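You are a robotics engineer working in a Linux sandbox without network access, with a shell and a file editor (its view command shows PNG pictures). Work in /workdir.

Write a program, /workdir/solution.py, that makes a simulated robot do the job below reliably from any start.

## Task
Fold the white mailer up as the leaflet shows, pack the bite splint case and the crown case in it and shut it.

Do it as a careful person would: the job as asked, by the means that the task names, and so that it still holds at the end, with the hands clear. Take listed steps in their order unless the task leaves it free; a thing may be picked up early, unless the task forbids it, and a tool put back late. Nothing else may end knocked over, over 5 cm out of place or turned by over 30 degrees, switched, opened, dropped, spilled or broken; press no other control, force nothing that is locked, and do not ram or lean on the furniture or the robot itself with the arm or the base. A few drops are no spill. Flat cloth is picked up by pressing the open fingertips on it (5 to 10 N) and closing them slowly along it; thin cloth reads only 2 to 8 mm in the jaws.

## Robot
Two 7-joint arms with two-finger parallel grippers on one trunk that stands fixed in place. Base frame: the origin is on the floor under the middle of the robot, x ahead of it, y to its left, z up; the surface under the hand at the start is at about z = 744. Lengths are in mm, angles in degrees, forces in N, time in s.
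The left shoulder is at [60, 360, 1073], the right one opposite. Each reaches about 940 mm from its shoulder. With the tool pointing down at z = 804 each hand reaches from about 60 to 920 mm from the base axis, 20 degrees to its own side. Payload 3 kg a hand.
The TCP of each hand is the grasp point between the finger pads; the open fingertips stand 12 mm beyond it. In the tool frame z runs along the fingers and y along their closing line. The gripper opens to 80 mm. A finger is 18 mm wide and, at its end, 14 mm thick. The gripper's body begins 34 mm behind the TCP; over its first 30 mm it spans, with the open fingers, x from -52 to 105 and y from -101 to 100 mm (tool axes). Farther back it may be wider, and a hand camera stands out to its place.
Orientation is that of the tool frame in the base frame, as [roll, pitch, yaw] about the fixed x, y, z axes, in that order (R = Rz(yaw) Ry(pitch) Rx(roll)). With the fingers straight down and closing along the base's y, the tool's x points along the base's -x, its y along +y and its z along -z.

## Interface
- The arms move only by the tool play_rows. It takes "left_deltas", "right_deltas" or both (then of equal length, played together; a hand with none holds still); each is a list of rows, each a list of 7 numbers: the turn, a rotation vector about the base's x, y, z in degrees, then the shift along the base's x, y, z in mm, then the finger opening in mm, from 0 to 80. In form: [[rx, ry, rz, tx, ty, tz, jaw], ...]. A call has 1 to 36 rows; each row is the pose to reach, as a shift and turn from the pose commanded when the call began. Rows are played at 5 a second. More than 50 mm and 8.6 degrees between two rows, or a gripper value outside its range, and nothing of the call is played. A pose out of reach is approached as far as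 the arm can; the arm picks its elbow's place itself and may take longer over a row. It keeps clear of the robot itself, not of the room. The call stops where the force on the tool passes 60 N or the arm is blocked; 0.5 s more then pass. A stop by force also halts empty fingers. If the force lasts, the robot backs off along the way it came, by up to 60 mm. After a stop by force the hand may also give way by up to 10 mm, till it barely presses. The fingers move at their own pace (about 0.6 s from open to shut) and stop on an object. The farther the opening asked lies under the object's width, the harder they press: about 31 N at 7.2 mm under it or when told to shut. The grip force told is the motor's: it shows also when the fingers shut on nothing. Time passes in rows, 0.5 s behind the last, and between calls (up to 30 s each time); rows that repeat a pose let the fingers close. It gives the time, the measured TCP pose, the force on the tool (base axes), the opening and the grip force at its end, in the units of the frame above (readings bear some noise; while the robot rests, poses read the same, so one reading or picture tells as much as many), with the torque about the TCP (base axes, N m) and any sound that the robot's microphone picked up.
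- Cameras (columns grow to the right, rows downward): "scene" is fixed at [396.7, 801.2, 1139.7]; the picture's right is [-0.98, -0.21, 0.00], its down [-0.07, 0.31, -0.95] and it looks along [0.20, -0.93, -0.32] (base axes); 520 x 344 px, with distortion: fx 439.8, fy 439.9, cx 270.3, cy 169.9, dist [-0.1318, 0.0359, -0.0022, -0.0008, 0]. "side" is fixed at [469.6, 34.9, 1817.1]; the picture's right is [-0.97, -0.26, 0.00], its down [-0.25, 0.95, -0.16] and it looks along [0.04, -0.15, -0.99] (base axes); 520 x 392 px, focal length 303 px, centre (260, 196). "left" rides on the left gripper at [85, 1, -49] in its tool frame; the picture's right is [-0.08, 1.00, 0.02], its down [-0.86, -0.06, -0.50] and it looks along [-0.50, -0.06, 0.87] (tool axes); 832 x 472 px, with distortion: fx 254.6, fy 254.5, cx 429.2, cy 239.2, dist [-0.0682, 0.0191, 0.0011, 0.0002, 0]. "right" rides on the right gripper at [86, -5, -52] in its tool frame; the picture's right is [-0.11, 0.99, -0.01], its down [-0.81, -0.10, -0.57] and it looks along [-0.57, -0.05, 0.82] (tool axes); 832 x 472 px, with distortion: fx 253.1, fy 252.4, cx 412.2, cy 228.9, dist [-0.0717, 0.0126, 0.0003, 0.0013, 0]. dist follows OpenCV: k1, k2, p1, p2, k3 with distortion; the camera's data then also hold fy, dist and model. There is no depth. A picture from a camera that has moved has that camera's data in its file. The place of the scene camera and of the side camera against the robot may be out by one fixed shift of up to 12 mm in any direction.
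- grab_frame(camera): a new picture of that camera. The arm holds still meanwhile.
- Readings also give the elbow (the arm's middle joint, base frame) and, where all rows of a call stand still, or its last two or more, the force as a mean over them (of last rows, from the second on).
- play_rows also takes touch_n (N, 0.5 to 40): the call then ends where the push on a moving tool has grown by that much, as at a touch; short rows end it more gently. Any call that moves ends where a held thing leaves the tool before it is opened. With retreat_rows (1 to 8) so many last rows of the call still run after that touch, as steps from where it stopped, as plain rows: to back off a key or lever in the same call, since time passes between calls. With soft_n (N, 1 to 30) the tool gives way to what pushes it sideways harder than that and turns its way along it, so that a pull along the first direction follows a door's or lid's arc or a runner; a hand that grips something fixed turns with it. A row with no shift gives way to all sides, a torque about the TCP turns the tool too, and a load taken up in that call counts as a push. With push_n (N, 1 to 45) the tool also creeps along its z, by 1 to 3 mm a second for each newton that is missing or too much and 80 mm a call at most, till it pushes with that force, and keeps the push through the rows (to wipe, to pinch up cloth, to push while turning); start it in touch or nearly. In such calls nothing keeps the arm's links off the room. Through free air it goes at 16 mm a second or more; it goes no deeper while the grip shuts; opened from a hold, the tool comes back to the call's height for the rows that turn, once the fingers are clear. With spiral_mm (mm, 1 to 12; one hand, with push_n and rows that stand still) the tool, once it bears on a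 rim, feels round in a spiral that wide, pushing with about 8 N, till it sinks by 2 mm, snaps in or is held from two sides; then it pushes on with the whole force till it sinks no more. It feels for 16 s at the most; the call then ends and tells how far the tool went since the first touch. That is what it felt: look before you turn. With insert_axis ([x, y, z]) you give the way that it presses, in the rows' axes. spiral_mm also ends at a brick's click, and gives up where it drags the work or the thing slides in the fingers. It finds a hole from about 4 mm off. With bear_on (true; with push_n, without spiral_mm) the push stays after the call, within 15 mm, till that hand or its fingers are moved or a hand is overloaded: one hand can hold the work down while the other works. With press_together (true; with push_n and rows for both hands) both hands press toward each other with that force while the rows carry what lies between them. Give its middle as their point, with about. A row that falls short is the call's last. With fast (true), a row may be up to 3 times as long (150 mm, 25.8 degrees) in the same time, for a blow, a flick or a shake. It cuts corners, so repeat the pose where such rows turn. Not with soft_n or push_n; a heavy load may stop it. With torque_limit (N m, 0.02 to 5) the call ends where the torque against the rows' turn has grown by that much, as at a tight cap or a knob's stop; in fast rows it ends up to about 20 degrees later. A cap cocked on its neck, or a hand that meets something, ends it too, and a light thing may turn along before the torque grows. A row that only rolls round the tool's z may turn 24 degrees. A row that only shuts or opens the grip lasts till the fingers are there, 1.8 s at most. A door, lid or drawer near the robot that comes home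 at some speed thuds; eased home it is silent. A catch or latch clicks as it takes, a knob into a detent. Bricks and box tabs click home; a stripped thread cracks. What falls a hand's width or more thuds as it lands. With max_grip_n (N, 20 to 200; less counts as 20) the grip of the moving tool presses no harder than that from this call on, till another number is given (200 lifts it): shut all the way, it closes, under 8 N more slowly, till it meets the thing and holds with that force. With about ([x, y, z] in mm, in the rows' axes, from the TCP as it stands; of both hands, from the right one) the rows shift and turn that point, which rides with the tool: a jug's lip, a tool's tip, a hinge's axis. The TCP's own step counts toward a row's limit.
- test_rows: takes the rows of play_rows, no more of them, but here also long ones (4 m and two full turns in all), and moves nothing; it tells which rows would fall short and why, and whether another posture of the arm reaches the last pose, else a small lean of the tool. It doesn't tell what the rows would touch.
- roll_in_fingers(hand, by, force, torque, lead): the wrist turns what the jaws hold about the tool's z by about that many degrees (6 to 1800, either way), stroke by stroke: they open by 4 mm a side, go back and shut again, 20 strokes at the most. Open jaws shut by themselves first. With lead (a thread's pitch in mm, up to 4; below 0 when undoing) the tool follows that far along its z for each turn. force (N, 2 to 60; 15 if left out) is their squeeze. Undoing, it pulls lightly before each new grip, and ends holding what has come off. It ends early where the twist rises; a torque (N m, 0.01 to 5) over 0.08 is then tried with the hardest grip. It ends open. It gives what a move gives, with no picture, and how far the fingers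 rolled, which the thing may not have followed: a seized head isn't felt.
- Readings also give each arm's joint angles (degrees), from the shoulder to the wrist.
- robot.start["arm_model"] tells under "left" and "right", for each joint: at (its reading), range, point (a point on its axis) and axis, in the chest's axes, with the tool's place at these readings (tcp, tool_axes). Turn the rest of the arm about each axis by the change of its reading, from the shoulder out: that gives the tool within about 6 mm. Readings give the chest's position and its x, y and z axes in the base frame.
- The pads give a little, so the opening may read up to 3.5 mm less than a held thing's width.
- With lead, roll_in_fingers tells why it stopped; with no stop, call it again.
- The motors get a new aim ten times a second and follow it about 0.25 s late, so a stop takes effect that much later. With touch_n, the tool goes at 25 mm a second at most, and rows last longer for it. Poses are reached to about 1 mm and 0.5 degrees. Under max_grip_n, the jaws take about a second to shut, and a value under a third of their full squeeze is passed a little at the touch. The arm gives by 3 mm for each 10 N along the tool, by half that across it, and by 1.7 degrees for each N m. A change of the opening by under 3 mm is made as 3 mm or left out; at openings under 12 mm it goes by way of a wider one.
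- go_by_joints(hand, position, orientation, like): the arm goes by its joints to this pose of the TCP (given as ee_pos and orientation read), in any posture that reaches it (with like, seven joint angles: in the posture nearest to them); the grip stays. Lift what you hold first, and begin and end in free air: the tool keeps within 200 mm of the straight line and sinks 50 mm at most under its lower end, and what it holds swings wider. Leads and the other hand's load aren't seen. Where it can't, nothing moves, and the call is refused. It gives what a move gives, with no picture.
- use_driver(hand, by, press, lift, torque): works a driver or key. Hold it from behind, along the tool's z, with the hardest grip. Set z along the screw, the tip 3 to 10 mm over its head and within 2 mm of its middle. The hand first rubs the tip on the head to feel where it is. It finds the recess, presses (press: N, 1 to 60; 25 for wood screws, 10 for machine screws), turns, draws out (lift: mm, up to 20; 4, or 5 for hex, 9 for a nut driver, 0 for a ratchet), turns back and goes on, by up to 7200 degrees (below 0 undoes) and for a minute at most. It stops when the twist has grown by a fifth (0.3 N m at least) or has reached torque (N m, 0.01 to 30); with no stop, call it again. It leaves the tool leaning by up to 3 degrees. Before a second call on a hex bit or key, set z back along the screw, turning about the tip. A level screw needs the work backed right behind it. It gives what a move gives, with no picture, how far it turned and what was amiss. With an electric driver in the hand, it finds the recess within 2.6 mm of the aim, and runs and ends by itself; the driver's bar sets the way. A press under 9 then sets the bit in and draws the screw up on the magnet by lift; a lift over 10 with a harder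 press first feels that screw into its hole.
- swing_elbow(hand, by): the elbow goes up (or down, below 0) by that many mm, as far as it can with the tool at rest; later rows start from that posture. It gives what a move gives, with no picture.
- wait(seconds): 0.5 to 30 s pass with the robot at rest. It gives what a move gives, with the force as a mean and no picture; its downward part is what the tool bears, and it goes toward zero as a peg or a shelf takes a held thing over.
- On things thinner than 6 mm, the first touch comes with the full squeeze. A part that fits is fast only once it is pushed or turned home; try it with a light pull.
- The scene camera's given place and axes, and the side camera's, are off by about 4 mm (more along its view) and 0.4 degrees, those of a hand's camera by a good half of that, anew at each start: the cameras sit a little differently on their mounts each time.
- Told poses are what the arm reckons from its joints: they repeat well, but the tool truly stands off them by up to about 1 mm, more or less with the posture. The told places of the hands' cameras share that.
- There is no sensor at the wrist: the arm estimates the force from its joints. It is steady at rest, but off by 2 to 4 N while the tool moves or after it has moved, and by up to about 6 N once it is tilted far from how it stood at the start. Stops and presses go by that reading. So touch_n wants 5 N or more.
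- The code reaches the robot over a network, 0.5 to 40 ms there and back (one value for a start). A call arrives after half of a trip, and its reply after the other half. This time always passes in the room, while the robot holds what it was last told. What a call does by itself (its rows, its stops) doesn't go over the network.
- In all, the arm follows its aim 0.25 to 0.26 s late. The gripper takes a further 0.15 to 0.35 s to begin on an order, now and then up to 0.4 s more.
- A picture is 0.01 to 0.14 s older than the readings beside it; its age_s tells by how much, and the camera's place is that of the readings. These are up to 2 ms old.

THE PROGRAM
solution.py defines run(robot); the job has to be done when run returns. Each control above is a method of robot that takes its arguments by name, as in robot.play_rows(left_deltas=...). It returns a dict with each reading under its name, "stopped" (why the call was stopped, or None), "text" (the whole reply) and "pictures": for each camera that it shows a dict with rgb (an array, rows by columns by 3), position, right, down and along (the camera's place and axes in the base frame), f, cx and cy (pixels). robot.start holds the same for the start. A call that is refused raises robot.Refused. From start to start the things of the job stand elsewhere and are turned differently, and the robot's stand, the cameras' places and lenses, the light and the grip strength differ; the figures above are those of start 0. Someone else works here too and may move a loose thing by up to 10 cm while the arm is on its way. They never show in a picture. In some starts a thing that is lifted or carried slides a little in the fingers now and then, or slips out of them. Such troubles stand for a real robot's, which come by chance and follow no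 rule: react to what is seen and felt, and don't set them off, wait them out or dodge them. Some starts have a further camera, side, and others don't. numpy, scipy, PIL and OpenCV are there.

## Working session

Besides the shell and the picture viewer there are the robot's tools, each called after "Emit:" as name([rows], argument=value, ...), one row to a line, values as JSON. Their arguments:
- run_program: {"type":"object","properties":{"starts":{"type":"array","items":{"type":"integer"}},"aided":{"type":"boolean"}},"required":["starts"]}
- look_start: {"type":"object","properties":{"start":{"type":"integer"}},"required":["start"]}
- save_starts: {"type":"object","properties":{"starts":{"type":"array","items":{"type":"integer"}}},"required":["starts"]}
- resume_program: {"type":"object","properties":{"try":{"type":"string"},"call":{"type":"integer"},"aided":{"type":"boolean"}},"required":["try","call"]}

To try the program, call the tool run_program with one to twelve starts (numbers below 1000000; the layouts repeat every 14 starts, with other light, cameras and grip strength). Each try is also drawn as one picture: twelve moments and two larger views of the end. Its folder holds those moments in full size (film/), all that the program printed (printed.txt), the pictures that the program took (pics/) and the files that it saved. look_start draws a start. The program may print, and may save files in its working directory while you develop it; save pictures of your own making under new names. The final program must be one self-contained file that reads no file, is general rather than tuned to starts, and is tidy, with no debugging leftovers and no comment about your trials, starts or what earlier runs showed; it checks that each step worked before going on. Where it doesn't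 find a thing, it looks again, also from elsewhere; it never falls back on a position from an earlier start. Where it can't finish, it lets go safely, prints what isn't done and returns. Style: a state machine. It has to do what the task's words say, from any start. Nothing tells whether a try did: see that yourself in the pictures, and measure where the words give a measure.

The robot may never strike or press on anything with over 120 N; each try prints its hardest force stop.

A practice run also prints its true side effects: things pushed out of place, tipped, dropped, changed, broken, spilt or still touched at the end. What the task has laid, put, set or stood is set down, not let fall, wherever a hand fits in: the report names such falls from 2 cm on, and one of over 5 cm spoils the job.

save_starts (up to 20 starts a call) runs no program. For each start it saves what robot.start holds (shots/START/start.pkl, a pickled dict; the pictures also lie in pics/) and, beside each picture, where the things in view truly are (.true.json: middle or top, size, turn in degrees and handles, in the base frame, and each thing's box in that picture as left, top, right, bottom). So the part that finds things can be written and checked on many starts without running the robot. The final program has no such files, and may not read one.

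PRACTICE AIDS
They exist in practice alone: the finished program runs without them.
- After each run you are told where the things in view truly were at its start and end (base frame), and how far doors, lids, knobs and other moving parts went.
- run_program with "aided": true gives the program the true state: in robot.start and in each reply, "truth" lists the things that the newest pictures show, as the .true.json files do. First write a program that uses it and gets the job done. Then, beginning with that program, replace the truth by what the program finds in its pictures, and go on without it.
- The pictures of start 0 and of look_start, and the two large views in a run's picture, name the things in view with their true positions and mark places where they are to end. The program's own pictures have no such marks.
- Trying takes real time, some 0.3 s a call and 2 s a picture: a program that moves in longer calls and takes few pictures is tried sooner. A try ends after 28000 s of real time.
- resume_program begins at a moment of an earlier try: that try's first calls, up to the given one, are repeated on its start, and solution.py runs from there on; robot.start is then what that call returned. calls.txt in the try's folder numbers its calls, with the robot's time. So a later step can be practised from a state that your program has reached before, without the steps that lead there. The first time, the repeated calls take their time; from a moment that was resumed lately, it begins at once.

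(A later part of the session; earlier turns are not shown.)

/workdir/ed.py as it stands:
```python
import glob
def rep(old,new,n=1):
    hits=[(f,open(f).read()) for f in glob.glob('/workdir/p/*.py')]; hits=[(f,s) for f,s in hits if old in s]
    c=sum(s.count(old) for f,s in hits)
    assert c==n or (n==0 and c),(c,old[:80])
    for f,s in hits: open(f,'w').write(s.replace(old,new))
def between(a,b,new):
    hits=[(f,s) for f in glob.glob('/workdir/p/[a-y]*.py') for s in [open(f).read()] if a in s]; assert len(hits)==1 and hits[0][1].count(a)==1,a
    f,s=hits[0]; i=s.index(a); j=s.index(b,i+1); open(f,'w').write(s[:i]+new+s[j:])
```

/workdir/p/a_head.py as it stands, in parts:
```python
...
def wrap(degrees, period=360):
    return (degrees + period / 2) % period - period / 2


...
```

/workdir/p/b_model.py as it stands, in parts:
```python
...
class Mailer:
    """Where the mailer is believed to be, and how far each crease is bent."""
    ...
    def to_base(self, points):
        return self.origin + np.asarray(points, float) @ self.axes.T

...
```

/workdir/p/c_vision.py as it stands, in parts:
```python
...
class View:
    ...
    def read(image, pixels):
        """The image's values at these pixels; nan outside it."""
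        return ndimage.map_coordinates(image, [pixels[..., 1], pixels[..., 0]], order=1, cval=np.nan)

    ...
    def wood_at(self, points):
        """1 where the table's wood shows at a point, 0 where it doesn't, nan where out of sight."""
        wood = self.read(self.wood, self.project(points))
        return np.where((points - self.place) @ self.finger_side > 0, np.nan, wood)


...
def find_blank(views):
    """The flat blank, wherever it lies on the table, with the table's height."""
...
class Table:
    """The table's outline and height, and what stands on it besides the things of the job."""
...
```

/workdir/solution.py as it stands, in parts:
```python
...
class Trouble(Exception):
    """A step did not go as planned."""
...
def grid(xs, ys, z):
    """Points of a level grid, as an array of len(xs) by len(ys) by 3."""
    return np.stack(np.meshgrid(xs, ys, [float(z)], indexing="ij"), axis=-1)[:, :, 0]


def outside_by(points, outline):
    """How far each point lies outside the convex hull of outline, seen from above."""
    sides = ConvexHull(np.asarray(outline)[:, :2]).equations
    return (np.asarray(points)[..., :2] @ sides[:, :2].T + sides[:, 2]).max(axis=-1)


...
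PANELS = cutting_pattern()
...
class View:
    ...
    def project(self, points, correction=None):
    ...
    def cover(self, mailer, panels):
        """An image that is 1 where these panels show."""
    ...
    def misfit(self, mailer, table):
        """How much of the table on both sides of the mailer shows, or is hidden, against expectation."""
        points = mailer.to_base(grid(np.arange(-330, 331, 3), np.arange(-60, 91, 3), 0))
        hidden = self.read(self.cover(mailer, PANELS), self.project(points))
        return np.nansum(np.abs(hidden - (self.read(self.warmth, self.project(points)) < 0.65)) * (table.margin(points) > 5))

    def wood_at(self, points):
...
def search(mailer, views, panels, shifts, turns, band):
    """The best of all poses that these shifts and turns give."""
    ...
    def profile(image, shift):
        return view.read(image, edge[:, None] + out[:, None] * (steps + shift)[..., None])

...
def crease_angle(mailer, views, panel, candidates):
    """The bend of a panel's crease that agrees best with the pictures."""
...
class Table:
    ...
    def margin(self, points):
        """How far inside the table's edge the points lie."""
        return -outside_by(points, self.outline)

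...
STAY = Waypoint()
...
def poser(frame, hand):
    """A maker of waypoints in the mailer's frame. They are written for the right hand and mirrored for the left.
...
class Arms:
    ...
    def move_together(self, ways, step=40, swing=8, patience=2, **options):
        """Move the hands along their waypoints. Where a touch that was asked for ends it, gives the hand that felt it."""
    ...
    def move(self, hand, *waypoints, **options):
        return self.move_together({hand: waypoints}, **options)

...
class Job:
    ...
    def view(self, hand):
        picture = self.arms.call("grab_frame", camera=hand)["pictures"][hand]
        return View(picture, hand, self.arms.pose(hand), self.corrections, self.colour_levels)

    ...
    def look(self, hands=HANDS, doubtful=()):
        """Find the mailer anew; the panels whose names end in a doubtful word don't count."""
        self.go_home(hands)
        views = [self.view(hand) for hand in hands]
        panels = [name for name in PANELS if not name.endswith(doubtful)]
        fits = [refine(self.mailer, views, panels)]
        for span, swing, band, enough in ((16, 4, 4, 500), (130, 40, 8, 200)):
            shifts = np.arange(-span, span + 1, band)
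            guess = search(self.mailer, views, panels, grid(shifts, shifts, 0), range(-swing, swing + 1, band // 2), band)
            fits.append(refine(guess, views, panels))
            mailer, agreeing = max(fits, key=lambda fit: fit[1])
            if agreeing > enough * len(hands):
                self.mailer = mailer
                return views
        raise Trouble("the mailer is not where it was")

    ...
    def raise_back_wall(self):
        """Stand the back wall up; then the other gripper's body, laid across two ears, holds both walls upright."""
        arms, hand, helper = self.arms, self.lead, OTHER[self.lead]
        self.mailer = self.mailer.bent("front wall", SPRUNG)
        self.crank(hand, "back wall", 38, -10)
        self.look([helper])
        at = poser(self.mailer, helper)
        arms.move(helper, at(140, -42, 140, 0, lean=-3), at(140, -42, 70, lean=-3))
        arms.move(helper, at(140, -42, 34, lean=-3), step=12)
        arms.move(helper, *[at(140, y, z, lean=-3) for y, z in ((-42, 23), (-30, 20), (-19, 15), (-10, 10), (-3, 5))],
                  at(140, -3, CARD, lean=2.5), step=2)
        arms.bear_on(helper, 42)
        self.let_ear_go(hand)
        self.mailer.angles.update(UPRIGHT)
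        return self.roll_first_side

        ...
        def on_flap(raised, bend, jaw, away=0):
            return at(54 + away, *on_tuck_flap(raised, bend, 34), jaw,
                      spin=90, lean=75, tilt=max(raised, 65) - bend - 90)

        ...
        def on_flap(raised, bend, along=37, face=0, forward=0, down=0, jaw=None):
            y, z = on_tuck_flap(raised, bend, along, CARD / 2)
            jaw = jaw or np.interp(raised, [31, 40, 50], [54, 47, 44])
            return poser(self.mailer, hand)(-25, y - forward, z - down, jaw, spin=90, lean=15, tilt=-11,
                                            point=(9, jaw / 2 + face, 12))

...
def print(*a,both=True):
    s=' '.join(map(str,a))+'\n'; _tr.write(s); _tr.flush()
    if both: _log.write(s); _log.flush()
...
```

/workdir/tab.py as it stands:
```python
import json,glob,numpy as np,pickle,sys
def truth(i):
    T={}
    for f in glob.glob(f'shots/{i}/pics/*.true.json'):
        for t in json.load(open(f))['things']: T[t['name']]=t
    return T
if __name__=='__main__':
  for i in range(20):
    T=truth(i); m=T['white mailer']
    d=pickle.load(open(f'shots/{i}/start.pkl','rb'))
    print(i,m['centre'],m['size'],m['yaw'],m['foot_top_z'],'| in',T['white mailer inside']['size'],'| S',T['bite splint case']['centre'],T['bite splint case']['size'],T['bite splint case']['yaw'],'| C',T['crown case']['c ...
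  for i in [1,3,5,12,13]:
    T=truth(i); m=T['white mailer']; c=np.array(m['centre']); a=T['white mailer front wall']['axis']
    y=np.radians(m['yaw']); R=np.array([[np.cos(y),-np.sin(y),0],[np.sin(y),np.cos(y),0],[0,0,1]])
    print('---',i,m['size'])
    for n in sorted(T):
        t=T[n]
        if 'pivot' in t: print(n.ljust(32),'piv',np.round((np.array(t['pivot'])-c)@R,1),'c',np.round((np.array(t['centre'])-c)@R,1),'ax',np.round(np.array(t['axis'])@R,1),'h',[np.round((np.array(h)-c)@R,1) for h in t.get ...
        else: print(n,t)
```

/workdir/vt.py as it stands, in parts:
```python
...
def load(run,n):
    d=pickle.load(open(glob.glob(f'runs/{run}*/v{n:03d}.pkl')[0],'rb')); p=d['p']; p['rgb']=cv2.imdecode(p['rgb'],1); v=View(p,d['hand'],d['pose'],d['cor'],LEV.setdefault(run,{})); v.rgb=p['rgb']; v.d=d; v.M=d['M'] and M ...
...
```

```bash
cd /workdir && sed -n 1166,1172p runs/081_start63/solution.py; ./tr 258 271 081_start63 | cut -c1-230; ./tr 266 273 081_start66 | cut -c1-230; echo; ./tr 244 252 081_start65 | cut -c1-230; grep -E "^ *26[3-7][ :]" runs/081_start63/calls.txt | cut -c1-200
```

```text
            arms.move(hand, astride(88, 80, 32, 150), astride(50, 79, 30, 112), step=4)
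        else:
            arms.move(hand, finger_back(230, 100, 20), finger_back(228, 50, 20))
            arms.move(hand, finger_back(225, 14, 20), step=8)
            arms.move(hand, finger_back(211, 15, 20), finger_back(203, 28, 25), finger_back(191, 38, 30),
                      finger_back(180, 42, 30), raising(32), raising(45), raising(60, 30),
                      *[raising(angle, 60) for angle in range(70, 111, 10)], astride(52, 80, 25, 110), step=4, swing=3)
  258 lift_side_flap:1139 |l -82.5,-15.6,66.1 F -3,-3,24 w0.0 e266,1319 j24,5 |r 244.8,-3.4,15.4 F -0,-1,3 w0.0 e341,1302 j1,10 | B=87 @-0.0,-0.5,-0.2 y0.1
  259 lift_side_flap:1140 |l -82.8,-15.4,66.1 F -4,-2,24 w0.0 e266,1319 j24,5 |r 230.9,-3.5,-0.1 F 7,-1,3 w0.0 e336,1290 j2,10 | B=87 @-0.0,0.5,-0.2 y0.1
  260 lift_side_flap:1141 |l -83.6,-15.2,66.4 F -7,-1,24 w0.0 e266,1319 j24,5 |r 210.8,-3.0,44.7 F 6,-1,4 w0.0 e374,1311 j-13,25 | B=87 Rt=17 Ri=31 @-1.0,0.5,-0.2 y0.1
  261 lift_side_flap:1142 |l -83.6,-15.2,66.4 F -6,-1,24 w0.0 e266,1319 j24,5 |r 210.9,-3.0,44.4 F 6,-0,4 w0.0 e374,1311 j-13,25 | B=87 Rt=16 Ri=31 @-1.0,0.5,-0.2 y0.1
  262 lift_side_flap:1143 |l -83.6,-15.1,66.4 F -5,-1,24 w0.0 e266,1319 j24,5 |r 242.1,-3.4,65.8 F 1,-0,-2 w0.0 e372,1328 j-12,23 | B=87 Rt=3 Ri=13 @-1.0,0.5,-0.2 y0.1
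  263 roll_over:1168 |l -83.4,-15.0,66.4 F -4,0,23 w0.0 e266,1319 j24,5 |r 241.8,-3.8,45.2 F -0,-1,1 w0.0 e422,1305 j-28,35 | B=87 Rt=3 Ri=13 @-1.0,0.5,-0.2 y0.1
  264 roll_over:1169 |l -83.4,-15.0,66.4 F -5,0,26 w0.0 e266,1319 j24,5 |r 238.3,-3.8,10.0 F -1,0,-1 w0.0 e422,1281 j-24,31 | B=87 Rt=3 Ri=13 @-1.0,0.5,-0.2 y0.1
  NOTE 265 roll_over:1170 stopped in row 9 (left hand): the force on the tool passed its limit at 60 N (the readings are from after the stop); the commanded pose is now the measured one
  265 roll_over:1170 |r 220.3,-2.4,22.1 F -0,-0,1 w0.0 e436,1280 j-29,37 | B=87 Ro=3 Rt=6 Ri=17 @-3.0,1.6,-0.2 y0.1
  266 roll_over:1170 |l -81.9,-13.4,66.8 F -3,-5,24 w0.0 e266,1318 j24,5 | B=87 Ro=3 Rt=6 Ri=17 @-3.0,1.6,-0.2 y0.1
  267 roll_over:1170 |l -81.7,-12.6,66.8 F -5,-4,26 w0.0 e265,1318 j24,5 |r 112.3,-4.3,74.3 F 1,-2,2 w59.8 e387,1300 j-20,41 | RFe=88 Ro=70 Rt=18 Ri=56 @-3.0,2.6,-0.2 y0.1
  268 roll_over:1170 |l -81.7,-12.5,66.8 F -2,-3,25 w0.0 e266,1318 j24,5 |r 80.9,-4.8,67.8 F 2,1,4 w63.7 e368,1293 j-14,39 | Rt=19 Ri=54 @-3.0,2.6,-0.2 y0.1
  269 roll_over:1177 |l -81.7,-12.5,66.8 F -3,-2,25 w0.0 e266,1318 j24,5 |r 62.0,-4.2,63.0 F -0,-1,2 w65.5 e358,1286 j-11,38 | Rt=20 Ri=65 @-3.0,2.6,-0.2 y0.1
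  270 roll_over:1177 |l -81.6,-12.5,66.8 F -3,-3,25 w0.0 e266,1318 j24,5 |r 67.1,-4.2,36.5 F 0,-1,1 w48.8 e321,1282 j0,27 | Ro=85 Rt=19 Ri=108 @-3.0,2.6,-0.2 y0.1
  271 roll_over:1177 |l -80.8,-12.4,67.0 F -2,-2,24 w0.0 e265,1318 j24,5 |r 77.0,-4.2,29.5 F -3,1,2 w24.8 e269,1288 j18,10 | Rt=19 Ri=137 @-2.0,2.6,-0.2 y-0.9
  266 lift_side_flap:1143 |l -241.7,-3.8,64.8 F 1,-2,-0 w0.0 e366,1329 j-10,22 |r 83.0,-13.9,66.5 F 2,-0,24 w0.0 e268,1331 j26,3 | B=87 Li=16 @1.0,1.1,0.0 y0.4
  267 roll_over:1168 |l -240.7,-4.1,44.8 F 1,-2,1 w0.0 e407,1310 j-23,32 |r 83.0,-13.9,66.5 F 2,-1,25 w0.0 e268,1331 j26,3 | B=87 Li=16 @1.0,1.1,0.0 y0.4
  268 roll_over:1169 |l -237.9,-3.6,9.4 F 0,-1,1 w0.0 e408,1288 j-21,30 |r 83.0,-13.9,66.5 F 2,0,24 w0.0 e268,1331 j26,3 | B=87 Li=16 @1.0,1.1,0.0 y0.4
  NOTE 269 roll_over:1170 stopped in row 9 (right hand): the force on the tool passed its limit at 60 N (the readings are from after the stop); the commanded pose is now the measured one
  269 roll_over:1170 |l -221.2,-2.3,20.8 F -0,-1,0 w0.0 e416,1289 j-24,34 | B=87 Lo=3 Lt=3 Li=19 @2.0,1.2,0.0 y-0.6
  270 roll_over:1170 |r 81.9,-12.9,67.0 F 5,-4,24 w0.0 e268,1330 j26,3 | B=87 Lo=4 Lt=3 Li=20 @2.1,0.2,0.0 y-0.6
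  271 roll_over:1170 |l -112.8,-4.5,74.4 F -1,-3,1 w59.5 e375,1310 j-17,39 |r 81.8,-12.6,67.0 F 4,-4,24 w0.0 e268,1330 j26,3 | LFe=88 Lo=71 Lt=12 Li=62 @2.0,1.2,0.0 y-0.6
  272 roll_over:1170 |l -81.4,-4.4,67.6 F -3,-1,2 w62.4 e360,1301 j-12,38 |r 81.6,-12.6,67.0 F 4,-4,24 w0.0 e268,1330 j26,3 | Lt=13 Li=62 @2.0,1.2,0.0 y-0.6
  273 roll_over:1177 |l -63.0,-4.3,62.4 F -1,-0,2 w65.0 e351,1295 j-10,37 |r 81.6,-12.5,67.0 F 4,-4,24 w0.0 e268,1330 j26,3 | Lt=13 Li=73 @2.0,1.2,0.0 y-0.6

  244 press_tabs_home:1195 |l -137.9,0.4,2.8 F -3,-1,42 w0.0 e302,1280 j9,12 |r 85.4,-2.1,21.8 F 4,-8,33 w15.1 e238,1290 j31,-2 | B=86 LFe=88 Rt=70 Ri=107 @0.7,0.7,-0.5 y-0.6
  245 press_tabs_home:1195 |l -137.9,0.4,2.8 F -3,-1,42 w0.0 e302,1280 j9,12 |r 85.9,-2.2,21.9 F 0,-4,20 w15.1 e237,1290 j31,-2 | B=86 LFe=88 Rt=70 Ri=107 @0.7,0.7,-0.5 y-0.6
  246 press_tabs_home:1195 |l -137.8,0.5,2.8 F -2,-0,41 w0.0 e302,1280 j9,12 |r 86.1,-2.1,21.9 F 1,-3,18 w9.0 e236,1290 j31,-3 | B=86 LFe=88 Rt=70 Ri=110 @0.7,0.7,-0.5 y-0.6
  247 press_tabs_home:1195 |l -137.9,0.5,2.8 F -2,1,40 w0.0 e302,1280 j9,12 |r 85.9,-1.6,21.5 F 5,-12,39 w9.2 e236,1289 j31,-3 | B=86 LFe=88 Rt=74 Ri=106 @0.7,0.7,-0.5 y-0.6
  NOTE 248 press_tabs_home:1195 heard: click, click
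  NOTE 248 press_tabs_home:1195 stopped in row 1 (right hand): the force on the tool passed its limit at 63 N (the readings are from after the stop); the commanded pose is now the measured o
  248 press_tabs_home:1195 |l -138.6,2.4,3.5 F -3,1,7 w0.0 e303,1281 j9,13 |r 84.9,-0.1,19.7 F -1,-0,3 w15.1 e235,1288 j32,-3 | B=86 LFe=88 Ri=88 @0.7,1.7,-0.5 y-0.6
  249 press_tabs_home:1195 |l -137.1,4.2,2.7 F -7,-9,41 w0.0 e301,1279 j10,12 | B=87 LFe=88 Ri=88 @1.7,2.7,-0.5 y-0.6
  250 press_tabs_home:1195 |l -137.2,4.7,2.7 F -8,-6,42 w0.0 e300,1279 j10,12 |r 83.6,1.6,19.5 F 6,-10,37 w15.4 e235,1286 j31,-3 | B=87 LFe=88 Ri=88 @1.7,3.7,-0.5 y-0.6
  251 press_tabs_home:1196 |l -137.0,5.3,2.8 F -8,-7,44 w0.0 e300,1279 j10,12 |r 85.1,0.8,19.4 F -1,5,8 w15.1 e236,1287 j31,-3 | B=87 LFe=88 Ri=88 @2.7,3.7,-0.5 y-0.6
  252 press_tabs_home:1199 |l -136.7,5.5,2.8 F -7,-7,43 w0.0 e300,1279 j10,12 |r 86.0,1.3,19.6 F -2,0,0 w50.1 e235,1287 j31,-3 | B=87 LFe=88 Ri=88 @2.7,3.7,-0.5 y-0.6
263 624.1 s play_rows
264 625.7 s play_rows
265 628.0 s play_rows
266 629.5 s play_rows
267 637.4 s play_rows
```

```bash
cd /workdir && ./mk final && wc solution.py && awk 'length>120{print FILENAME": "FNR": "length": "$0}' solution.py; python -m pyflakes solution.py 2>&1 | head; python - <<'E'
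import ast,re,collections
s=open('/workdir/solution.py').read(); t=ast.parse(s)
words=collections.Counter(re.findall(r'[A-Za-z_]\w*',s))
for n in ast.walk(t):
    if isinstance(n,(ast.FunctionDef,ast.ClassDef)) and words[n.name]<2: print('unused def',n.name)
    if isinstance(n,ast.FunctionDef):
        used={x.id for x in ast.walk(n) if isinstance(x,ast.Name) and isinstance(x.ctx,ast.Load)}
        for a in n.args.args:
            if a.arg not in used and a.arg!='self': print('unused arg',n.name,a.arg)
        for x in ast.walk(n):
            if isinstance(x,ast.Name) and isinstance(x.ctx,ast.Store) and x.id not in used and x.id!='_': print('unused local',n.name,x.id)
for n in t.body:
    if isinstance(n,ast.Assign):
        for x in ast.walk(n):
            if isinstance(x,ast.Name) and isinstance(x.ctx,ast.Store) and words[x.id]<2: print('unused const',x.id)
    if isinstance(n,(ast.Import,ast.ImportFrom)):
        for a in n.names:
            if words[a.asname or a.name]<2: print('unused import',a.name)
E
sed -n 60,200p p/a_head.py; cat p/b_model.py; sed -n 76,160p p/c_vision.py
```

```text
 1472  8406 72729 solution.py
solution.py: 222: 125:         return np.nansum(np.abs(hidden - (self.read(self.warmth, self.project(points)) < 0.65)) * (table.margin(points) > 5))
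solution.py: 265: 128:     free = (view.read(view.cover(mailer, PANELS), edge + out * (2 + 3 * scale[:, None])) < 0.1) & (sight @ view.finger_side < 0)
solution.py: 274: 125:     edges = (drop == ndimage.maximum_filter1d(drop, 3, mode="constant", cval=np.inf)) & (drop > 0.1 * profile(view.light, 1))
solution.py: 628: 122:         """Move the hands along their waypoints. Where a touch that was asked for ends it, gives the hand that felt it."""
solution.py: 781: 121:         self.arms.move_together({hand: [poser(self.mailer, hand)(140, -90, 260, spin=60), STAY, STAY] for hand in hands})
solution.py: 793: 122:             guess = search(self.mailer, views, panels, grid(shifts, shifts, 0), range(-swing, swing + 1, band // 2), band)
solution.py: 1139: 122:             if min(crease_angle(self.mailer, views, wall, range(30, 93, 4)) for wall in ("front wall", "back wall")) < 65:
solution.py: 1206: 122:         """The palm presses on the wall's top. A squeeze brings the tabs over their slots; on its release they snap in."""
solution.py: 1444: 122:                 if not arms.move(hand, *[on_flap(raised, bend) for raised in (35, 31, 27, 23)], STAY, step=2, touch_n=15):
python3.13: No module named pyflakes
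def outside_by(points, outline):
    """How far each point lies outside the convex hull of outline, seen from above."""
    sides = ConvexHull(np.asarray(outline)[:, :2]).equations
    return (np.asarray(points)[..., :2] @ sides[:, :2].T + sides[:, 2]).max(axis=-1)


# ---------------------------------------------------------------- the mailer

CARD = 3.0  # thickness; the creases lie in the card's middle plane


def cutting_pattern():
    """name: (parent panel, point on the crease, crease direction, corners when flat)."""
    def both_halves(half):
        return half + [(-x, y) for x, y in reversed(half)]

    panels = {
        "floor": (None, None, None, both_halves([(88.3, -56.5), (88.3, 56.5)])),
        "front wall": ("floor", (0, -56.5), -X, both_halves([(85, -119.3), (85, -56.5)])),
        "back wall": ("floor", (0, 56.5), X, both_halves([(85, 56.5), (85, 119.3)])),
        "lid": ("back wall", (0, 119.3), X, both_halves([(77, 119.3), (77, 229.1)])),
        "tuck flap": ("lid", (0, 229.1), X, both_halves([(71.5, 229.1), (71.5, 266), (65.5, 278.5), (53, 284.5)])),
    }
    ear = [(85, 59.5), (136, 59.5), (136, 102), (112, 116), (85, 118)]
    wing = [(77, 121.5), (95, 127.5), (114, 145), (129.5, 168), (129.5, 203), (77, 222)]
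    tabbed = [(158.2, -53), (218.5, -50.5), (218.5, -40), (221.2, -39), (221.2, -20), (218.5, -19)]
    for hand, s in SIDE.items():
        for name, parent, corners in (
                ("outer wall", "floor", [(88.3, -57), (151.3, -57), (151.3, 57), (88.3, 57)]),
                ("wall top", f"{hand} outer wall", [(151.3, -53), (158.2, -53), (158.2, 53), (151.3, 53)]),
                ("inner wall", f"{hand} wall top", tabbed + [(x, -y) for x, y in reversed(tabbed)]),
                ("front ear", "front wall", [(x, -y) for x, y in reversed(ear)]),
                ("back ear", "back wall", ear),
                ("wing", "lid", wing)):
            panels[f"{hand} {name}"] = (parent, (s * corners[0][0], 0), -s * Y,
                                        [(s * x, y) for x, y in corners][::s])
    return panels


PANELS = cutting_pattern()
BLANK = np.array([(x, y, 0) for *_, corners in PANELS.values() for x, y in corners])


class Mailer:
    """Where the mailer is believed to be, and how far each crease is bent."""

    def __init__(self, origin, yaw, angles=()):
        self.origin, self.yaw, self.angles = np.array(origin, float), yaw, dict(angles)

    @property
    def axes(self):
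        return turn(Z, self.yaw)

    def to_base(self, points):
        return self.origin + np.asarray(points, float) @ self.axes.T

    def from_base(self, points):
        return (points - self.origin) @ self.axes

    def bent(self, panel, angle):
        return Mailer(self.origin, self.yaw, {**self.angles, panel: angle})

    def lies_flat(self, panel):
        return panel == "floor" or not self.angles.get(panel) and self.lies_flat(PANELS[panel][0])

    def folded(self, panel, flat_points, z=CARD / 2):
        """Carry points of the flat pattern along with their panel; gives the mailer's frame."""
        points = np.column_stack([flat_points, np.full(len(flat_points), z)])
        while panel != "floor":
            parent, crease, direction, _ = PANELS[panel]
            pivot = np.array([*crease, CARD / 2])
            points = pivot + (points - pivot) @ turn(direction, self.angles.get(panel, 0)).T
            panel = parent
        return points

    def rims(self, panels, spacing, out=0.0, along=0.0, z=CARD / 2):
        """Points spaced along the panels' edges, moved out of the panel and along the edge."""
        points = []
        for panel in panels:
            corners, flat = np.array(PANELS[panel][3]), []
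            for a, b in zip(corners, np.roll(corners, -1, axis=0)):
                count, way = round(np.linalg.norm(b - a) / spacing), unit(b - a)
                shift = along * way + out * np.array([way[1], -way[0]])
                flat += [a + (b - a) * (k + 0.5) / count + shift for k in range(count)]
            points.append(self.folded(panel, np.reshape(flat, (-1, 2)), z))
        return np.vstack(points)



    def wood_at(self, points):
        """1 where the table's wood shows at a point, 0 where it doesn't, nan where out of sight."""
        wood = self.read(self.wood, self.project(points))
        return np.where((points - self.place) @ self.finger_side > 0, np.nan, wood)


def outline_score(views, inner, outer):
    """Wood should show just outside the card's edges, and never inside them."""
    return sum(np.nansum(view.wood_at(outer) - 2 * view.wood_at(inner), axis=-1) for view in views)


def search(mailer, views, panels, shifts, turns, band):
    """The best of all poses that these shifts and turns give."""
    inner, outer = (mailer.rims(panels, 3 * band + 8, out) for out in (-band, band))
    shifts, best = shifts.reshape(-1, 1, 3), (-np.inf, None)
    for angle in turns:
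        trial = Mailer(mailer.origin, wrap(mailer.yaw + angle), mailer.angles)
        scores = outline_score(views, trial.to_base(inner) + shifts, trial.to_base(outer) + shifts)
        if scores.max() > best[0]:
            trial.origin += shifts[scores.argmax(), 0]
            best = scores.max(), trial
    return best[1]


def match_edges(mailer, view, panels, reach):
    """Pair points of the mailer's outline with the card-to-wood edges within reach of them.

    Gives the points, the edges' pixels, their outward directions and the pixels per mm.
    """
    def pixels(**shift):
        return view.project(mailer.to_base(mailer.rims(panels, 5, **shift)))

    middle = pixels()
    way = unit(pixels(along=1) - middle)
    out = np.column_stack([way[:, 1], -way[:, 0]])
    out *= np.sign(np.sum((pixels(out=1) - middle) * out, axis=1, keepdims=True))
    top_shows = np.sum((pixels(z=CARD) - middle) * out, axis=1, keepdims=True) > 0
    points = np.where(top_shows, mailer.rims(panels, 5, z=CARD), mailer.rims(panels, 5, z=0))
    sight = mailer.to_base(points) - view.place
    edge, scale = view.project(mailer.to_base(points)), view.focal[0] / np.maximum(sight @ view.axes[2], 1)

    free = (view.read(view.cover(mailer, PANELS), edge + out * (2 + 3 * scale[:, None])) < 0.1) & (sight @ view.finger_side < 0)
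    steps = np.arange(-reach, reach + 0.1, 0.5) * scale[:, None]

    def profile(image, shift):
        return view.read(image, edge[:, None] + out[:, None] * (steps + shift)[..., None])

    # Upright card takes on some of the wood's colour, so the edge is placed by brightness.
    card, wood = np.minimum(profile(view.warmth, -3), profile(view.warmth, -1.5)), profile(view.warmth, 3)
    drop = np.nan_to_num(profile(view.light, -1) - profile(view.light, 1))
    edges = (drop == ndimage.maximum_filter1d(drop, 3, mode="constant", cval=np.inf)) & (drop > 0.1 * profile(view.light, 1))
    edges &= (wood > np.maximum(0.55, card + 0.2)) & (np.abs(card - 0.2) < 0.5)
    rows = np.flatnonzero(free & edges.any(axis=1))
    nearest = np.where(edges, np.abs(steps), np.inf)[rows].argmin(axis=1)
    return points[rows], edge[rows] + out[rows] * steps[rows, nearest, None], out[rows], scale[rows]


def refine(mailer, views, panels, height=False, lenses=False):
    """Fit the pose to the edges; if asked, also the table's height or the cameras' mounting errors.

    Gives the fitted mailer and the length of outline that agrees with it.
    """
    corrections = views[0].corrections
    free = np.array([True, True, height, True] + [lenses] * 14)

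    def unpack(values):
        state = np.concatenate([mailer.origin, [mailer.yaw], *(corrections[hand] for hand in HANDS)])
        state[free] += values
        return Mailer(state[:3], state[3], mailer.angles), dict(zip(HANDS, state[4:].reshape(2, 7)))

    def misses(values):
        trial, lens = unpack(values)
        gaps = [(np.sum((view.project(trial.to_base(points), lens[view.hand]) - edge) * out, axis=1)
                 + lens[view.hand][6]) / scale for view, (points, edge, out, scale) in zip(views, matches)]
        return np.concatenate([0.01 * values, *(lens[hand] / LENS_SPREAD for hand in HANDS), *gaps])

    for reach in (10, 6, 3, 3):
        matches = [match_edges(mailer, view, panels, reach) for view in views]
        fit = least_squares(misses, np.zeros(free.sum()), loss="soft_l1", f_scale=reach / 4, diff_step=1e-3)
        mailer, lens = unpack(fit.x)
        corrections.update(lens)
    return mailer, 5 * np.sum(np.abs(fit.fun[free.sum() + 14:]) < 1.5)
```

```bash
cd /workdir && sed -n '/def rectangle/,$p' p/c_vision.py | tail -n +12; cat p/d_plan.py; sed -n '/def crease_ear(self/,/def raise_back_wall/p' p/f_job.py | tail -n +17
```

```text
    def note_obstacles(self, cases):
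        taken = (self.bare < 0) & (self.margin(self.cells) > 20)
        for case in cases:
            taken &= np.linalg.norm(self.cells - case.place, axis=-1) > case.length / 2 + 25
        self.distances = ndimage.distance_transform_edt(~ndimage.binary_opening(taken, np.ones((3, 3)))) * self.CELL

    def margin(self, points):
        """How far inside the table's edge the points lie."""
        return -outside_by(points, self.outline)

    def room(self, points):
        """How far the points lie from the nearest obstacle."""
        index = np.moveaxis((points - self.cells[0, 0])[..., :2] / self.CELL, -1, 0)
        return ndimage.map_coordinates(self.distances, index, order=1, mode="nearest")


# ---------------------------------------------------------------- making room on the table

SHOULDERS = {"left": np.array([60, 360, 0]), "right": np.array([60, -360, 0])}
REACH = 785  # level distance from the shoulder, with the fingers straight down at the table
WORK_X, WORK_YAW = 590, -90  # the blank is folded here, with its front wall toward the robot
PULL = 40  # the mailer is drawn this much nearer once its front wall is up
PIVOT = np.array([0, 50, 0])  # the blank needs the least room when it turns about this point
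NOTCH = np.array([136, 57, 0])  # the inside corner between an ear and a side flap


def stretch(hand, points):
    return np.linalg.norm((points - SHOULDERS[hand])[..., :2], axis=-1)


def nearer_hand(point):
    return min(HANDS, key=lambda hand: stretch(hand, point))


def route(mailer, goal, turning_y):
    """The blank's poses on its way: it slides to where it has room, turns, and slides into place."""
    swing = wrap(goal.yaw - mailer.yaw)
    start, end = mailer.to_base(PIVOT), goal.to_base(PIVOT)
    stations = np.array([[start[0], start[1], 0], [end[0] - abs(swing) / 3, turning_y, 0],
                         [end[0], turning_y, swing], [end[0], end[1], swing]])
    poses = [mailer]
    for a, b in zip(stations, stations[1:]):
        for x, y, angle in np.linspace(a, b, 1 + int(np.ceil(np.linalg.norm((b - a) * [1, 1, 3]) / 12)))[1:]:
            yaw = mailer.yaw + angle
            poses.append(Mailer([x, y, start[2]] - turn(Z, yaw) @ PIVOT, yaw))
    return poses


def arrived(poses):
    return np.abs(poses[-1].to_base(BLANK) - poses[0].to_base(BLANK)).max() < 14


def best_stroke(poses):
    """The blank is moved between two fingertips in opposite notches.

    Gives the right hand's notch that gets farthest along the poses, and how many of them it covers.
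    """
    strokes = []
    for signs in product((1, -1), (1, -1), (0,)):
        notch = NOTCH * signs
        right, left = (np.array([pose.to_base(s * 1.12 * notch) for pose in poses]) for s in (1, -1))
        slack = np.min([REACH - stretch("right", right), REACH - stretch("left", left),
                        3 * (86 - np.abs(wrap(bearing((left - right).T) - 90)))], axis=0)
        count = int(np.cumprod(slack > 0).sum())
        strokes.append((count, slack[:max(count, 1)].min(), notch))
    count, _, notch = max(strokes, key=lambda stroke: stroke[:2])
    return notch, count


def stroke_count(poses):
    count = best_stroke(poses)[1]
    if count == len(poses):
        return 1
    return 1 + stroke_count(poses[count - 1:]) if count > 1 else np.inf


def in_the_way(points, radius, poses):
    """Whether a thing of that radius at these points would meet the blank, the box or a hand."""
    goal = poses[-1]
    low_hands = goal.to_base([(x, y, 0) for x in (-345, 345) for y in (-PULL - 30, -PULL + 22)])
    blocked = (outside_by(points, low_hands) < radius)
    blocked |= np.linalg.norm((points - goal.to_base(-PULL * Y))[..., :2], axis=-1) < 270
    for pose in poses[::-2]:
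        blocked |= outside_by(points, pose.to_base(BLANK)) < radius + (18 if pose is goal else 8)
    return blocked


def parking_places(cases, poses, table):
    """New places for the cases that are in the way or hard to reach; None if there are none."""
    places, others = {}, [case.place for case in cases.values()]
    for name, case in cases.items():
        hand, radius = nearer_hand(case.place), np.hypot(case.length, case.width) / 2 - 3
        if stretch(hand, case.place) < REACH and not in_the_way(case.place, radius, poses):
            continue
        spots = table.cells[::2, ::2].reshape(-1, 3)
        spots = spots[(stretch(hand, spots) < np.minimum(REACH - 15, stretch(OTHER[hand], spots) + 100))]
        spots = spots[(table.margin(spots) > radius + 12) & (table.room(spots) > 85)]
        spots = spots[~in_the_way(spots, radius + 10, poses)]
        for other in others:
            if other is not case.place:
                spots = spots[np.linalg.norm(spots - other, axis=1) > 130]
        if not len(spots):
            return None
        ease = np.minimum(table.margin(spots), radius + 50) - 0.3 * np.linalg.norm(spots - case.place, axis=1)
        places[name] = spots[ease.argmax()]
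        others.append(places[name])
    return places


Plan = namedtuple("Plan", "cost poses parking")


def plan_layout(mailer, cases, table):
    """Where to fold the mailer, by which way it gets there, and which cases have to move first."""
    supported = [(s * x, y, 0) for s in (-1, 1) for x, y in ((80, -PULL - 50), (235, -PULL), (235, 0))]
    plans = []
    for x, y in product((0, 20, 40), range(-150, 151, 30)):
        goal = Mailer([WORK_X + x, y, mailer.origin[2]], WORK_YAW)
        overhang = max(0, 8 - table.margin(goal.to_base(supported)).min())
        for turning_y in np.linspace(y, mailer.to_base(PIVOT)[1], 3):
            poses = route(mailer, goal, turning_y)
            rooms = [table.room(pose.to_base(BLANK)).min() for pose in poses]
            cost = 2 * x + abs(y) + 10 * overhang + 20 * (min(rooms[0], 16) - min(*rooms, 16))
            cost += 0.02 * abs(turning_y - y) + 50 * min(stroke_count(poses), 50) * (not arrived(poses))
            if all(cost < plan.cost for plan in plans):
                parking = parking_places(cases, poses, table)
                if parking is not None:
                    plans.append(Plan(cost + 40 * len(parking), poses, parking))
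    if not plans:
        raise Trouble("there is no room on the table to fold the mailer")
    return min(plans, key=lambda plan: plan.cost)



        arms.move_together({hand: [at_edge(0, 90, up=80)], helper: [on_wall(80, x=140)]})
        arms.move_together({hand: [at_edge(0, 62, up=70), at_edge(0, 62, up=15)],
                            helper: [on_wall(70), on_wall(15)]}, step=15)
        arms.move(helper, on_wall(CARD), step=4)
        arms.bear_on(helper, 30)
        if self.mailer.angles[f"{hand} {end} ear"] < 15:  # lift it by the friction of a finger pressed to its edge
            arms.move(hand, at_edge(0, 61, up=-0.7), at_edge(0, 46, up=-0.7), step=3)
            arms.move(hand, *[at_edge(angle, 46, lean=0.3 * angle) for angle in LIFT])
            arms.wait(5)
            arms.move(hand, at_edge(50, 58, lean=15), at_edge(35, 70, lean=10), step=5)
        arms.move(hand, behind(30, 70), behind(20, 60, 10))
        arms.move(hand, *[behind(angle, 51, 7.25 + angle / 8) for angle in (22, 30, 40, 50, 60, 70)],
                  *[behind(angle, 35) for angle in (*range(75, 150, 10), 152, 158)], step=4)
        arms.wait(SETTING_TIME)
        arms.move(hand, behind(130, 40), behind(110, 45), behind(90, 55), behind(80, 90), behind(45, 120, lean=0))
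        arms.move(helper, on_wall(70), on_wall(90, x=140))
        self.mailer = self.mailer.bent(f"{hand} {end} ear", 94)

    def look_at_wall(self, wall, hands=HANDS, most=66):
        """Find the mailer, and whether this wall still lies flat or how far it has sprung back."""
        views = self.look(hands, doubtful=(wall, "front ear") if wall == "front wall" else (wall, "back ear", *LID))
        if self.measure(views, wall, 0, most) < 11:
            self.mailer = self.mailer.bent(wall, 0)
        return self.mailer.angles[wall]

    def hold_side_flap(self, hand):
        arms, at = self.arms, poser(self.mailer, hand)
        arms.move(hand, at(175, 0, 130, 60, spin=90), at(175, 0, 60, spin=90))
        arms.move(hand, at(175, 0, 15, spin=90), step=12)
        arms.move(hand, at(175, 0, CARD, spin=90), step=4)
        arms.bear_on(hand, 30)

    def crank(self, hand, wall, first_tilt, last_tilt):
        """Pinch an upright ear and use it as a crank to stand its wall up; ends holding it.

        The wrist can't turn all the way with the wall, so it takes a new grip on the way.
        """
        arms, way = self.arms, 1 if wall == "back wall" else -1

        def on_ear(angle, jaw=0, up=-1.0):
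            c, s = cos_sin(angle)
            return poser(self.mailer, hand)(85, way * (56.5 + 41 * (c - s)), 1.5 + 41 * (c + s) + up, jaw,
                                            tilt=way * max(last_tilt, first_tilt + start - angle), point=(0, 0, 3))

        start = self.look_at_wall(wall)
        self.hold_side_flap(OTHER[hand])
        for _ in range(6):
            end = min(start + first_tilt - last_tilt, 75)
            arms.move(hand, on_ear(start, 30, up=95), on_ear(start, 30, up=45))
            arms.move(hand, on_ear(start, 30, up=0), step=10)
            arms.jaws(hand, 0, max_grip_n=20)
            arms.wait(0.5)
            if 1 < arms.width(hand) < 6:
                arms.move(hand, *[on_ear(angle) for angle in np.linspace(start, end, 16)])
                if end > 60:
                    break
                arms.wait(SETTING_TIME)
            self.let_ear_go(hand)
            start = self.look_at_wall(wall, [hand], most=int(0.8 * end))
        else:
            raise Trouble(f"the {wall} does not come up")
        arms.move(hand, *[on_ear(angle) for angle in np.linspace(end, 90.5, 10)], push_n=20)
        arms.wait(SETTING_TIME)
        arms.ease_off(OTHER[hand])
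        arms.shift(OTHER[hand], 120 * Z)
        self.mailer = self.mailer.bent(wall, 90)

    def let_ear_go(self, hand):
        self.arms.jaws(hand, 16)
        self.arms.shift(hand, 90 * Z, step=15)

    def raise_front_wall(self):
        self.crank(self.lead, "front wall", 28, -24)
        pull = np.clip(self.mailer.origin[0] - (WORK_X - PULL), 0, PULL)
        self.arms.shift(self.lead, self.mailer.axes @ [0, -pull, 1], step=8)
        self.mailer.origin = self.mailer.to_base(-pull * Y)
        self.let_ear_go(self.lead)
        if self.look_at_wall("front wall") < SPRUNG - 10:
            raise Trouble("the front wall has fallen back")
        return self.raise_back_wall

    def raise_back_wall(self):
```

```bash
cd /workdir && cat > /tmp/e.py <<'E'
from ed import *
rep('''        hidden = self.read(self.cover(mailer, PANELS), self.project(points))
        return np.nansum(np.abs(hidden - (self.read(self.warmth, self.project(points)) < 0.65)) * (table.margin(points) > 5))
''','''        pixels = self.project(points)
        expected, hidden = self.read(self.cover(mailer, PANELS), pixels), self.read(self.warmth, pixels) < 0.65
        return np.nansum(np.abs(expected - hidden) * (table.margin(points) > 5))
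''')
rep('''    free = (view.read(view.cover(mailer, PANELS), edge + out * (2 + 3 * scale[:, None])) < 0.1) & (sight @ view.finger_side < 0)
''','''    free = view.read(view.cover(mailer, PANELS), edge + out * (2 + 3 * scale[:, None])) < 0.1
    free &= sight @ view.finger_side < 0
''')
rep('''    edges = (drop == ndimage.maximum_filter1d(drop, 3, mode="constant", cval=np.inf)) & (drop > 0.1 * profile(view.light, 1))
    edges &= (wood''','''    edges = drop == ndimage.maximum_filter1d(drop, 3, mode="constant", cval=np.inf)
    edges &= (drop > 0.1 * profile(view.light, 1)) & (wood''')
rep('''Move the hands along their waypoints. Where a touch that was asked for ends it, gives the hand that felt it.''','''Move the hands along their waypoints. Where an expected touch ends it, gives the hand that felt it.''')
rep('''        self.arms.move_together({hand: [poser(self.mailer, hand)(140, -90, 260, spin=60), STAY, STAY] for hand in hands})
''','''        self.arms.move_together({hand: [poser(self.mailer, hand)(140, -90, 260, spin=60), STAY, STAY]
                                 for hand in hands})
''')
rep('''            shifts = np.arange(-span, span + 1, band)
            guess = search(self.mailer, views, panels, grid(shifts, shifts, 0), range(-swing, swing + 1, band // 2), band)
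''','''            shifts, turns = np.arange(-span, span + 1, band), range(-swing, swing + 1, band // 2)
            guess = search(self.mailer, views, panels, grid(shifts, shifts, 0), turns, band)
''')
rep('''            if min(crease_angle(self.mailer, views, wall, range(30, 93, 4)) for wall in ("front wall", "back wall")) < 65:
                raise Trouble("the front and back walls are not upright")
''','''            for wall in ("front wall", "back wall"):
                if crease_angle(self.mailer, views, wall, range(30, 93, 4)) < 65:
                    raise Trouble(f"the {wall} is not upright")
''')
rep('''The palm presses on the wall's top. A squeeze brings the tabs over their slots; on its release they snap in.''','''The palm presses on the wall. A squeeze brings the tabs over their slots; on its release they snap in.''')
rep('''                if not arms.move(hand, *[on_flap(raised, bend) for raised in (35, 31, 27, 23)], STAY, step=2, touch_n=15):
''','''                way_in = [on_flap(raised, bend) for raised in (35, 31, 27, 23)]
                if not arms.move(hand, *way_in, STAY, step=2, touch_n=15):
''')
rep('''        """Stand the back wall up; then the other gripper's body, laid across two ears, holds both walls upright."""
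''','''        """Stand the back wall up.

        Then the other gripper's body, laid across two ears, holds both walls upright, and its
        fingertips pin the side flap to the table.
        """
''')
rep('''    blocked = (outside_by(points, low_hands) < radius)
''','''    blocked = outside_by(points, low_hands) < radius
''')
E
python /tmp/e.py && ./mk final && awk 'length>120{print FNR": "length": "$0}' solution.py
cat > /tmp/t.py <<'E'
from vt import *
import json,collections
S=collections.Counter(); names=collections.Counter()
for i in range(40):
    T=truth(i); S[tuple(T['white mailer']['size'])]+=1; names.update(k for k in T if 'mailer' not in k)
print(S,names)
E
python /tmp/t.py
```

```text
Counter({(176.0, 113.0, 3.0): 40}) Counter({'bite splint case': 40, 'crown case': 40, 'steriliser box': 5})
```

```bash
cd /workdir && cat > /tmp/t.py <<'E'
from vt import *
ims=[]
for r in [f'078_start{i}' for i in (59,60,61,62)]+[f'081_start{i}' for i in range(63,73)]:
    V=[load(r,n) for n in sorted(int(f[-7:-4]) for f in glob.glob(f'runs/{r}/v*.pkl'))[:4]]
    M=find_blank(V); T=Table(V,M)
    tk=ndimage.binary_opening((T.bare<0)&(T.margin(T.cells)>8)&(T.cells[...,0]<1100),np.ones((9,9)))
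    lab,n=ndimage.label(tk); k=1+np.argmax([(lab==i).sum() for i in range(1,n+1)])
    c,s,a=cv2.minAreaRect(np.float32(T.cells[lab==k][:,:2]))
    if s[0]<s[1]: a+=90
    a=wrap(a+90,180)-90
    P=Mailer([*c,T.height],a).to_base(grid(np.arange(-230,230,1.15),np.arange(170,-170,-1.15),0)).transpose(1,0,2)
    v=max(V,key=lambda v:np.isfinite(v.wood_at(P[::9,::9])).mean()-np.linalg.norm(v.place[:2]-c)/3000)
    q=np.float32(v.project(P)); ims.append(cv2.normalize(cv2.remap(v.rgb,q[...,0],q[...,1],cv2.INTER_CUBIC),None,0,255,cv2.NORM_MINMAX))
ims+=[ims[0]*0]*2
cv2.imwrite('v/a.png',np.vstack([np.hstack(ims[i:i+4]) for i in range(0,16,4)])[...,::-1])
E
python /tmp/t.py
```

```text
Traceback (most recent call last):
  File "/tmp/t.py", line 7, in <module>
    lab,n=ndimage.label(tk); k=1+np.argmax([(lab==i).sum() for i in range(1,n+1)])
                                 ~~~~~~~~~^^^^^^^^^^^^^^^^^^^^^^^^^^^^^^^^^^^^^^^^
ValueError: attempt to get argmax of an empty sequence
```

View /workdir/v/a.png

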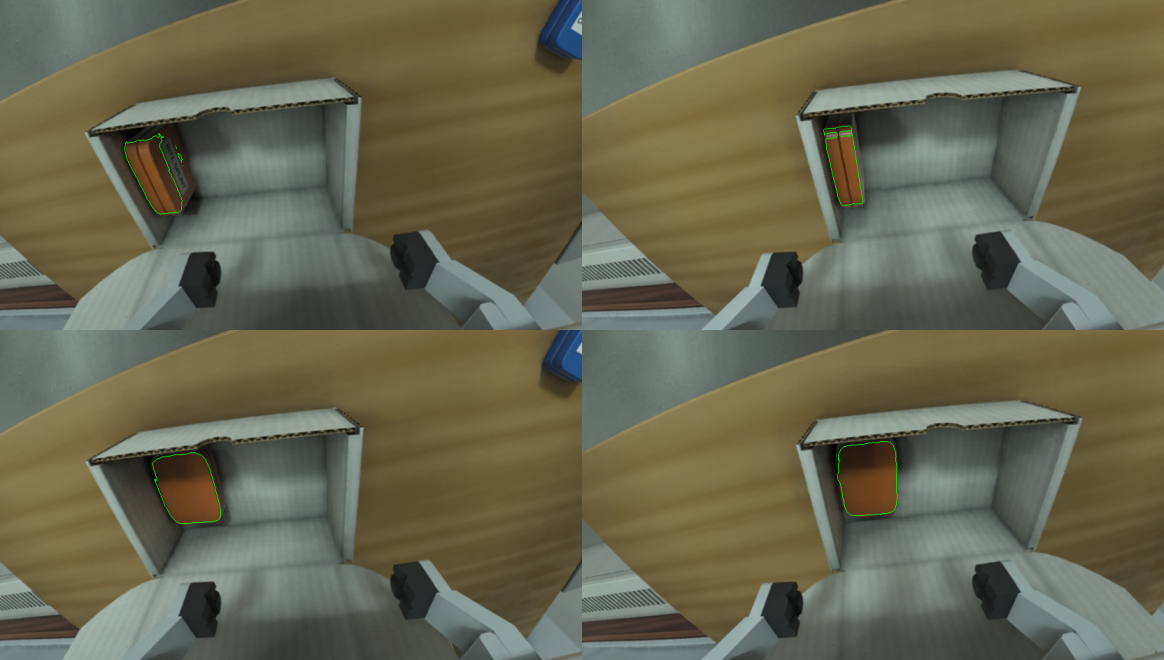

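```bash
cd /workdir && cat > /tmp/t.py <<'E'
from vt import *
ims=[]
for r in [f'078_start{i}' for i in (59,60,61,62)]+[f'081_start{i}' for i in range(63,73)]:
    ns=sorted(int(f[-7:-4]) for f in glob.glob(f'runs/{r}/v*.pkl'))
    st={n:pickle.load(open(f'runs/{r}/v{n:03d}.pkl','rb'))['state'] for n in ns}
    V=[load(r,n) for n in [n for n in ns if st[n]=='calibrate'][:2]]
    P=grid(np.arange(1400,760,-2.2),np.arange(550,-550,-2.2),V[0].M.origin[2])
    out=[]
    for v in V:
        q=np.float32(v.project(P)); out.append(cv2.normalize(cv2.remap(v.rgb,q[...,0],q[...,1],cv2.INTER_CUBIC),None,0,255,cv2.NORM_MINMAX))
    m=np.isfinite(V[0].wood_at(P))[...,None]
    ims.append(np.where(m,out[0],out[1]))
ims+=[ims[0]*0]
cv2.imwrite('v/b.png',np.vstack([np.hstack(ims[i:i+3]) for i in range(0,15,3)])[...,::-1])
E
python /tmp/t.py
```

```text
Traceback (most recent call last):
  File "/tmp/t.py", line 5, in <module>
    st={n:pickle.load(open(f'runs/{r}/v{n:03d}.pkl','rb'))['state'] for n in ns}
                      ~~~~^^^^^^^^^^^^^^^^^^^^^^^^^^^^^^^
FileNotFoundError: [Errno 2] No such file or directory: 'runs/078_start61/v095.pkl'
```

View /workdir/v/b.png

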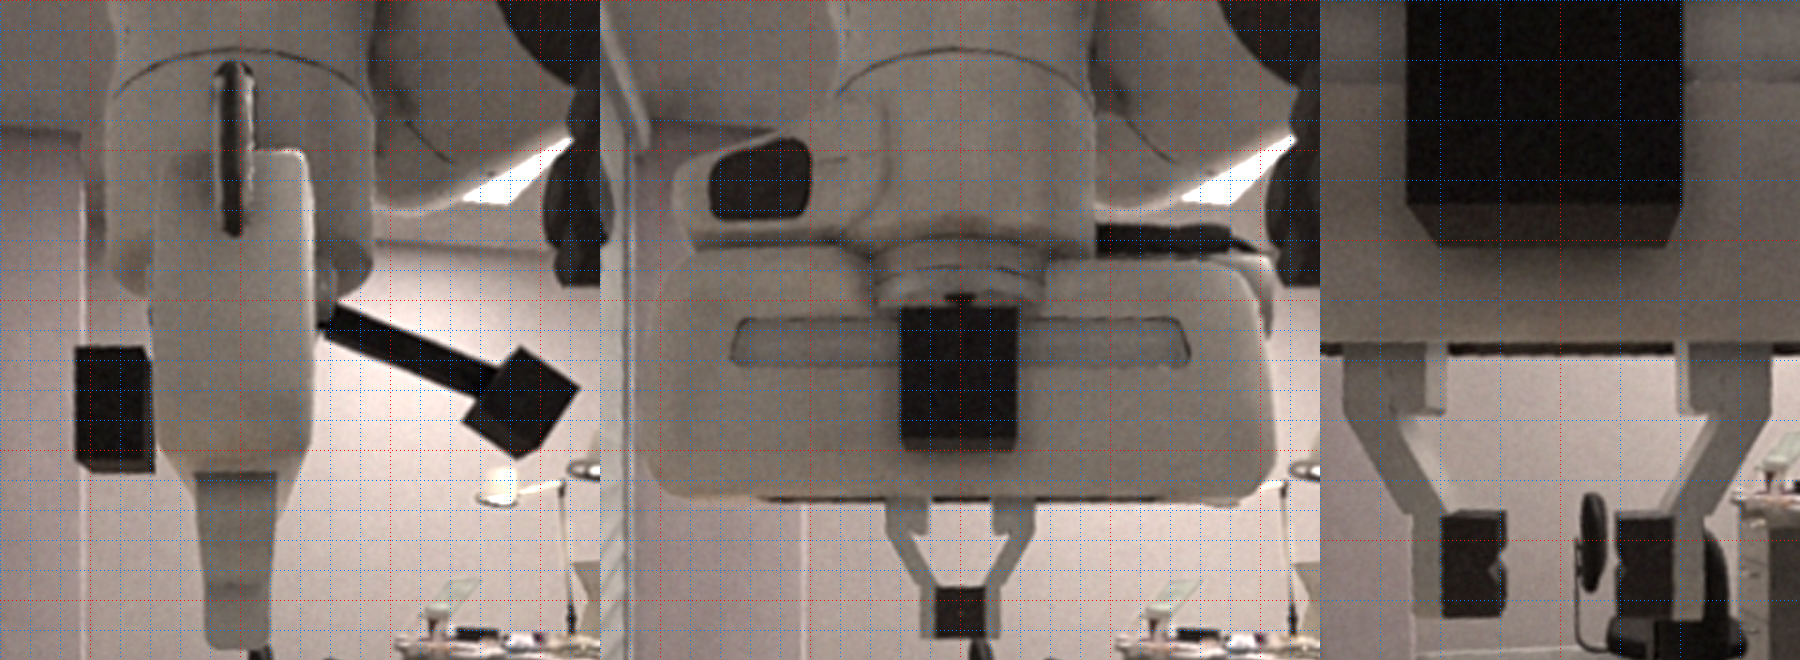

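```bash
cd /workdir && sed -i "s#ns=sorted(int(f\[-7:-4\]) for f in glob.glob(f'runs/{r}/v\*.pkl'))#ns=sorted(int(f.split('/v')[-1][:-4]) for f in glob.glob(f'runs/{r}/v*.pkl'))#; s#v/b.png#v/leaf.png#" /tmp/t.py && python /tmp/t.py && ls -la v/leaf.png
```

```text
-rw-r--r-- 1 agent agent 2771688 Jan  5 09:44 v/leaf.png
```

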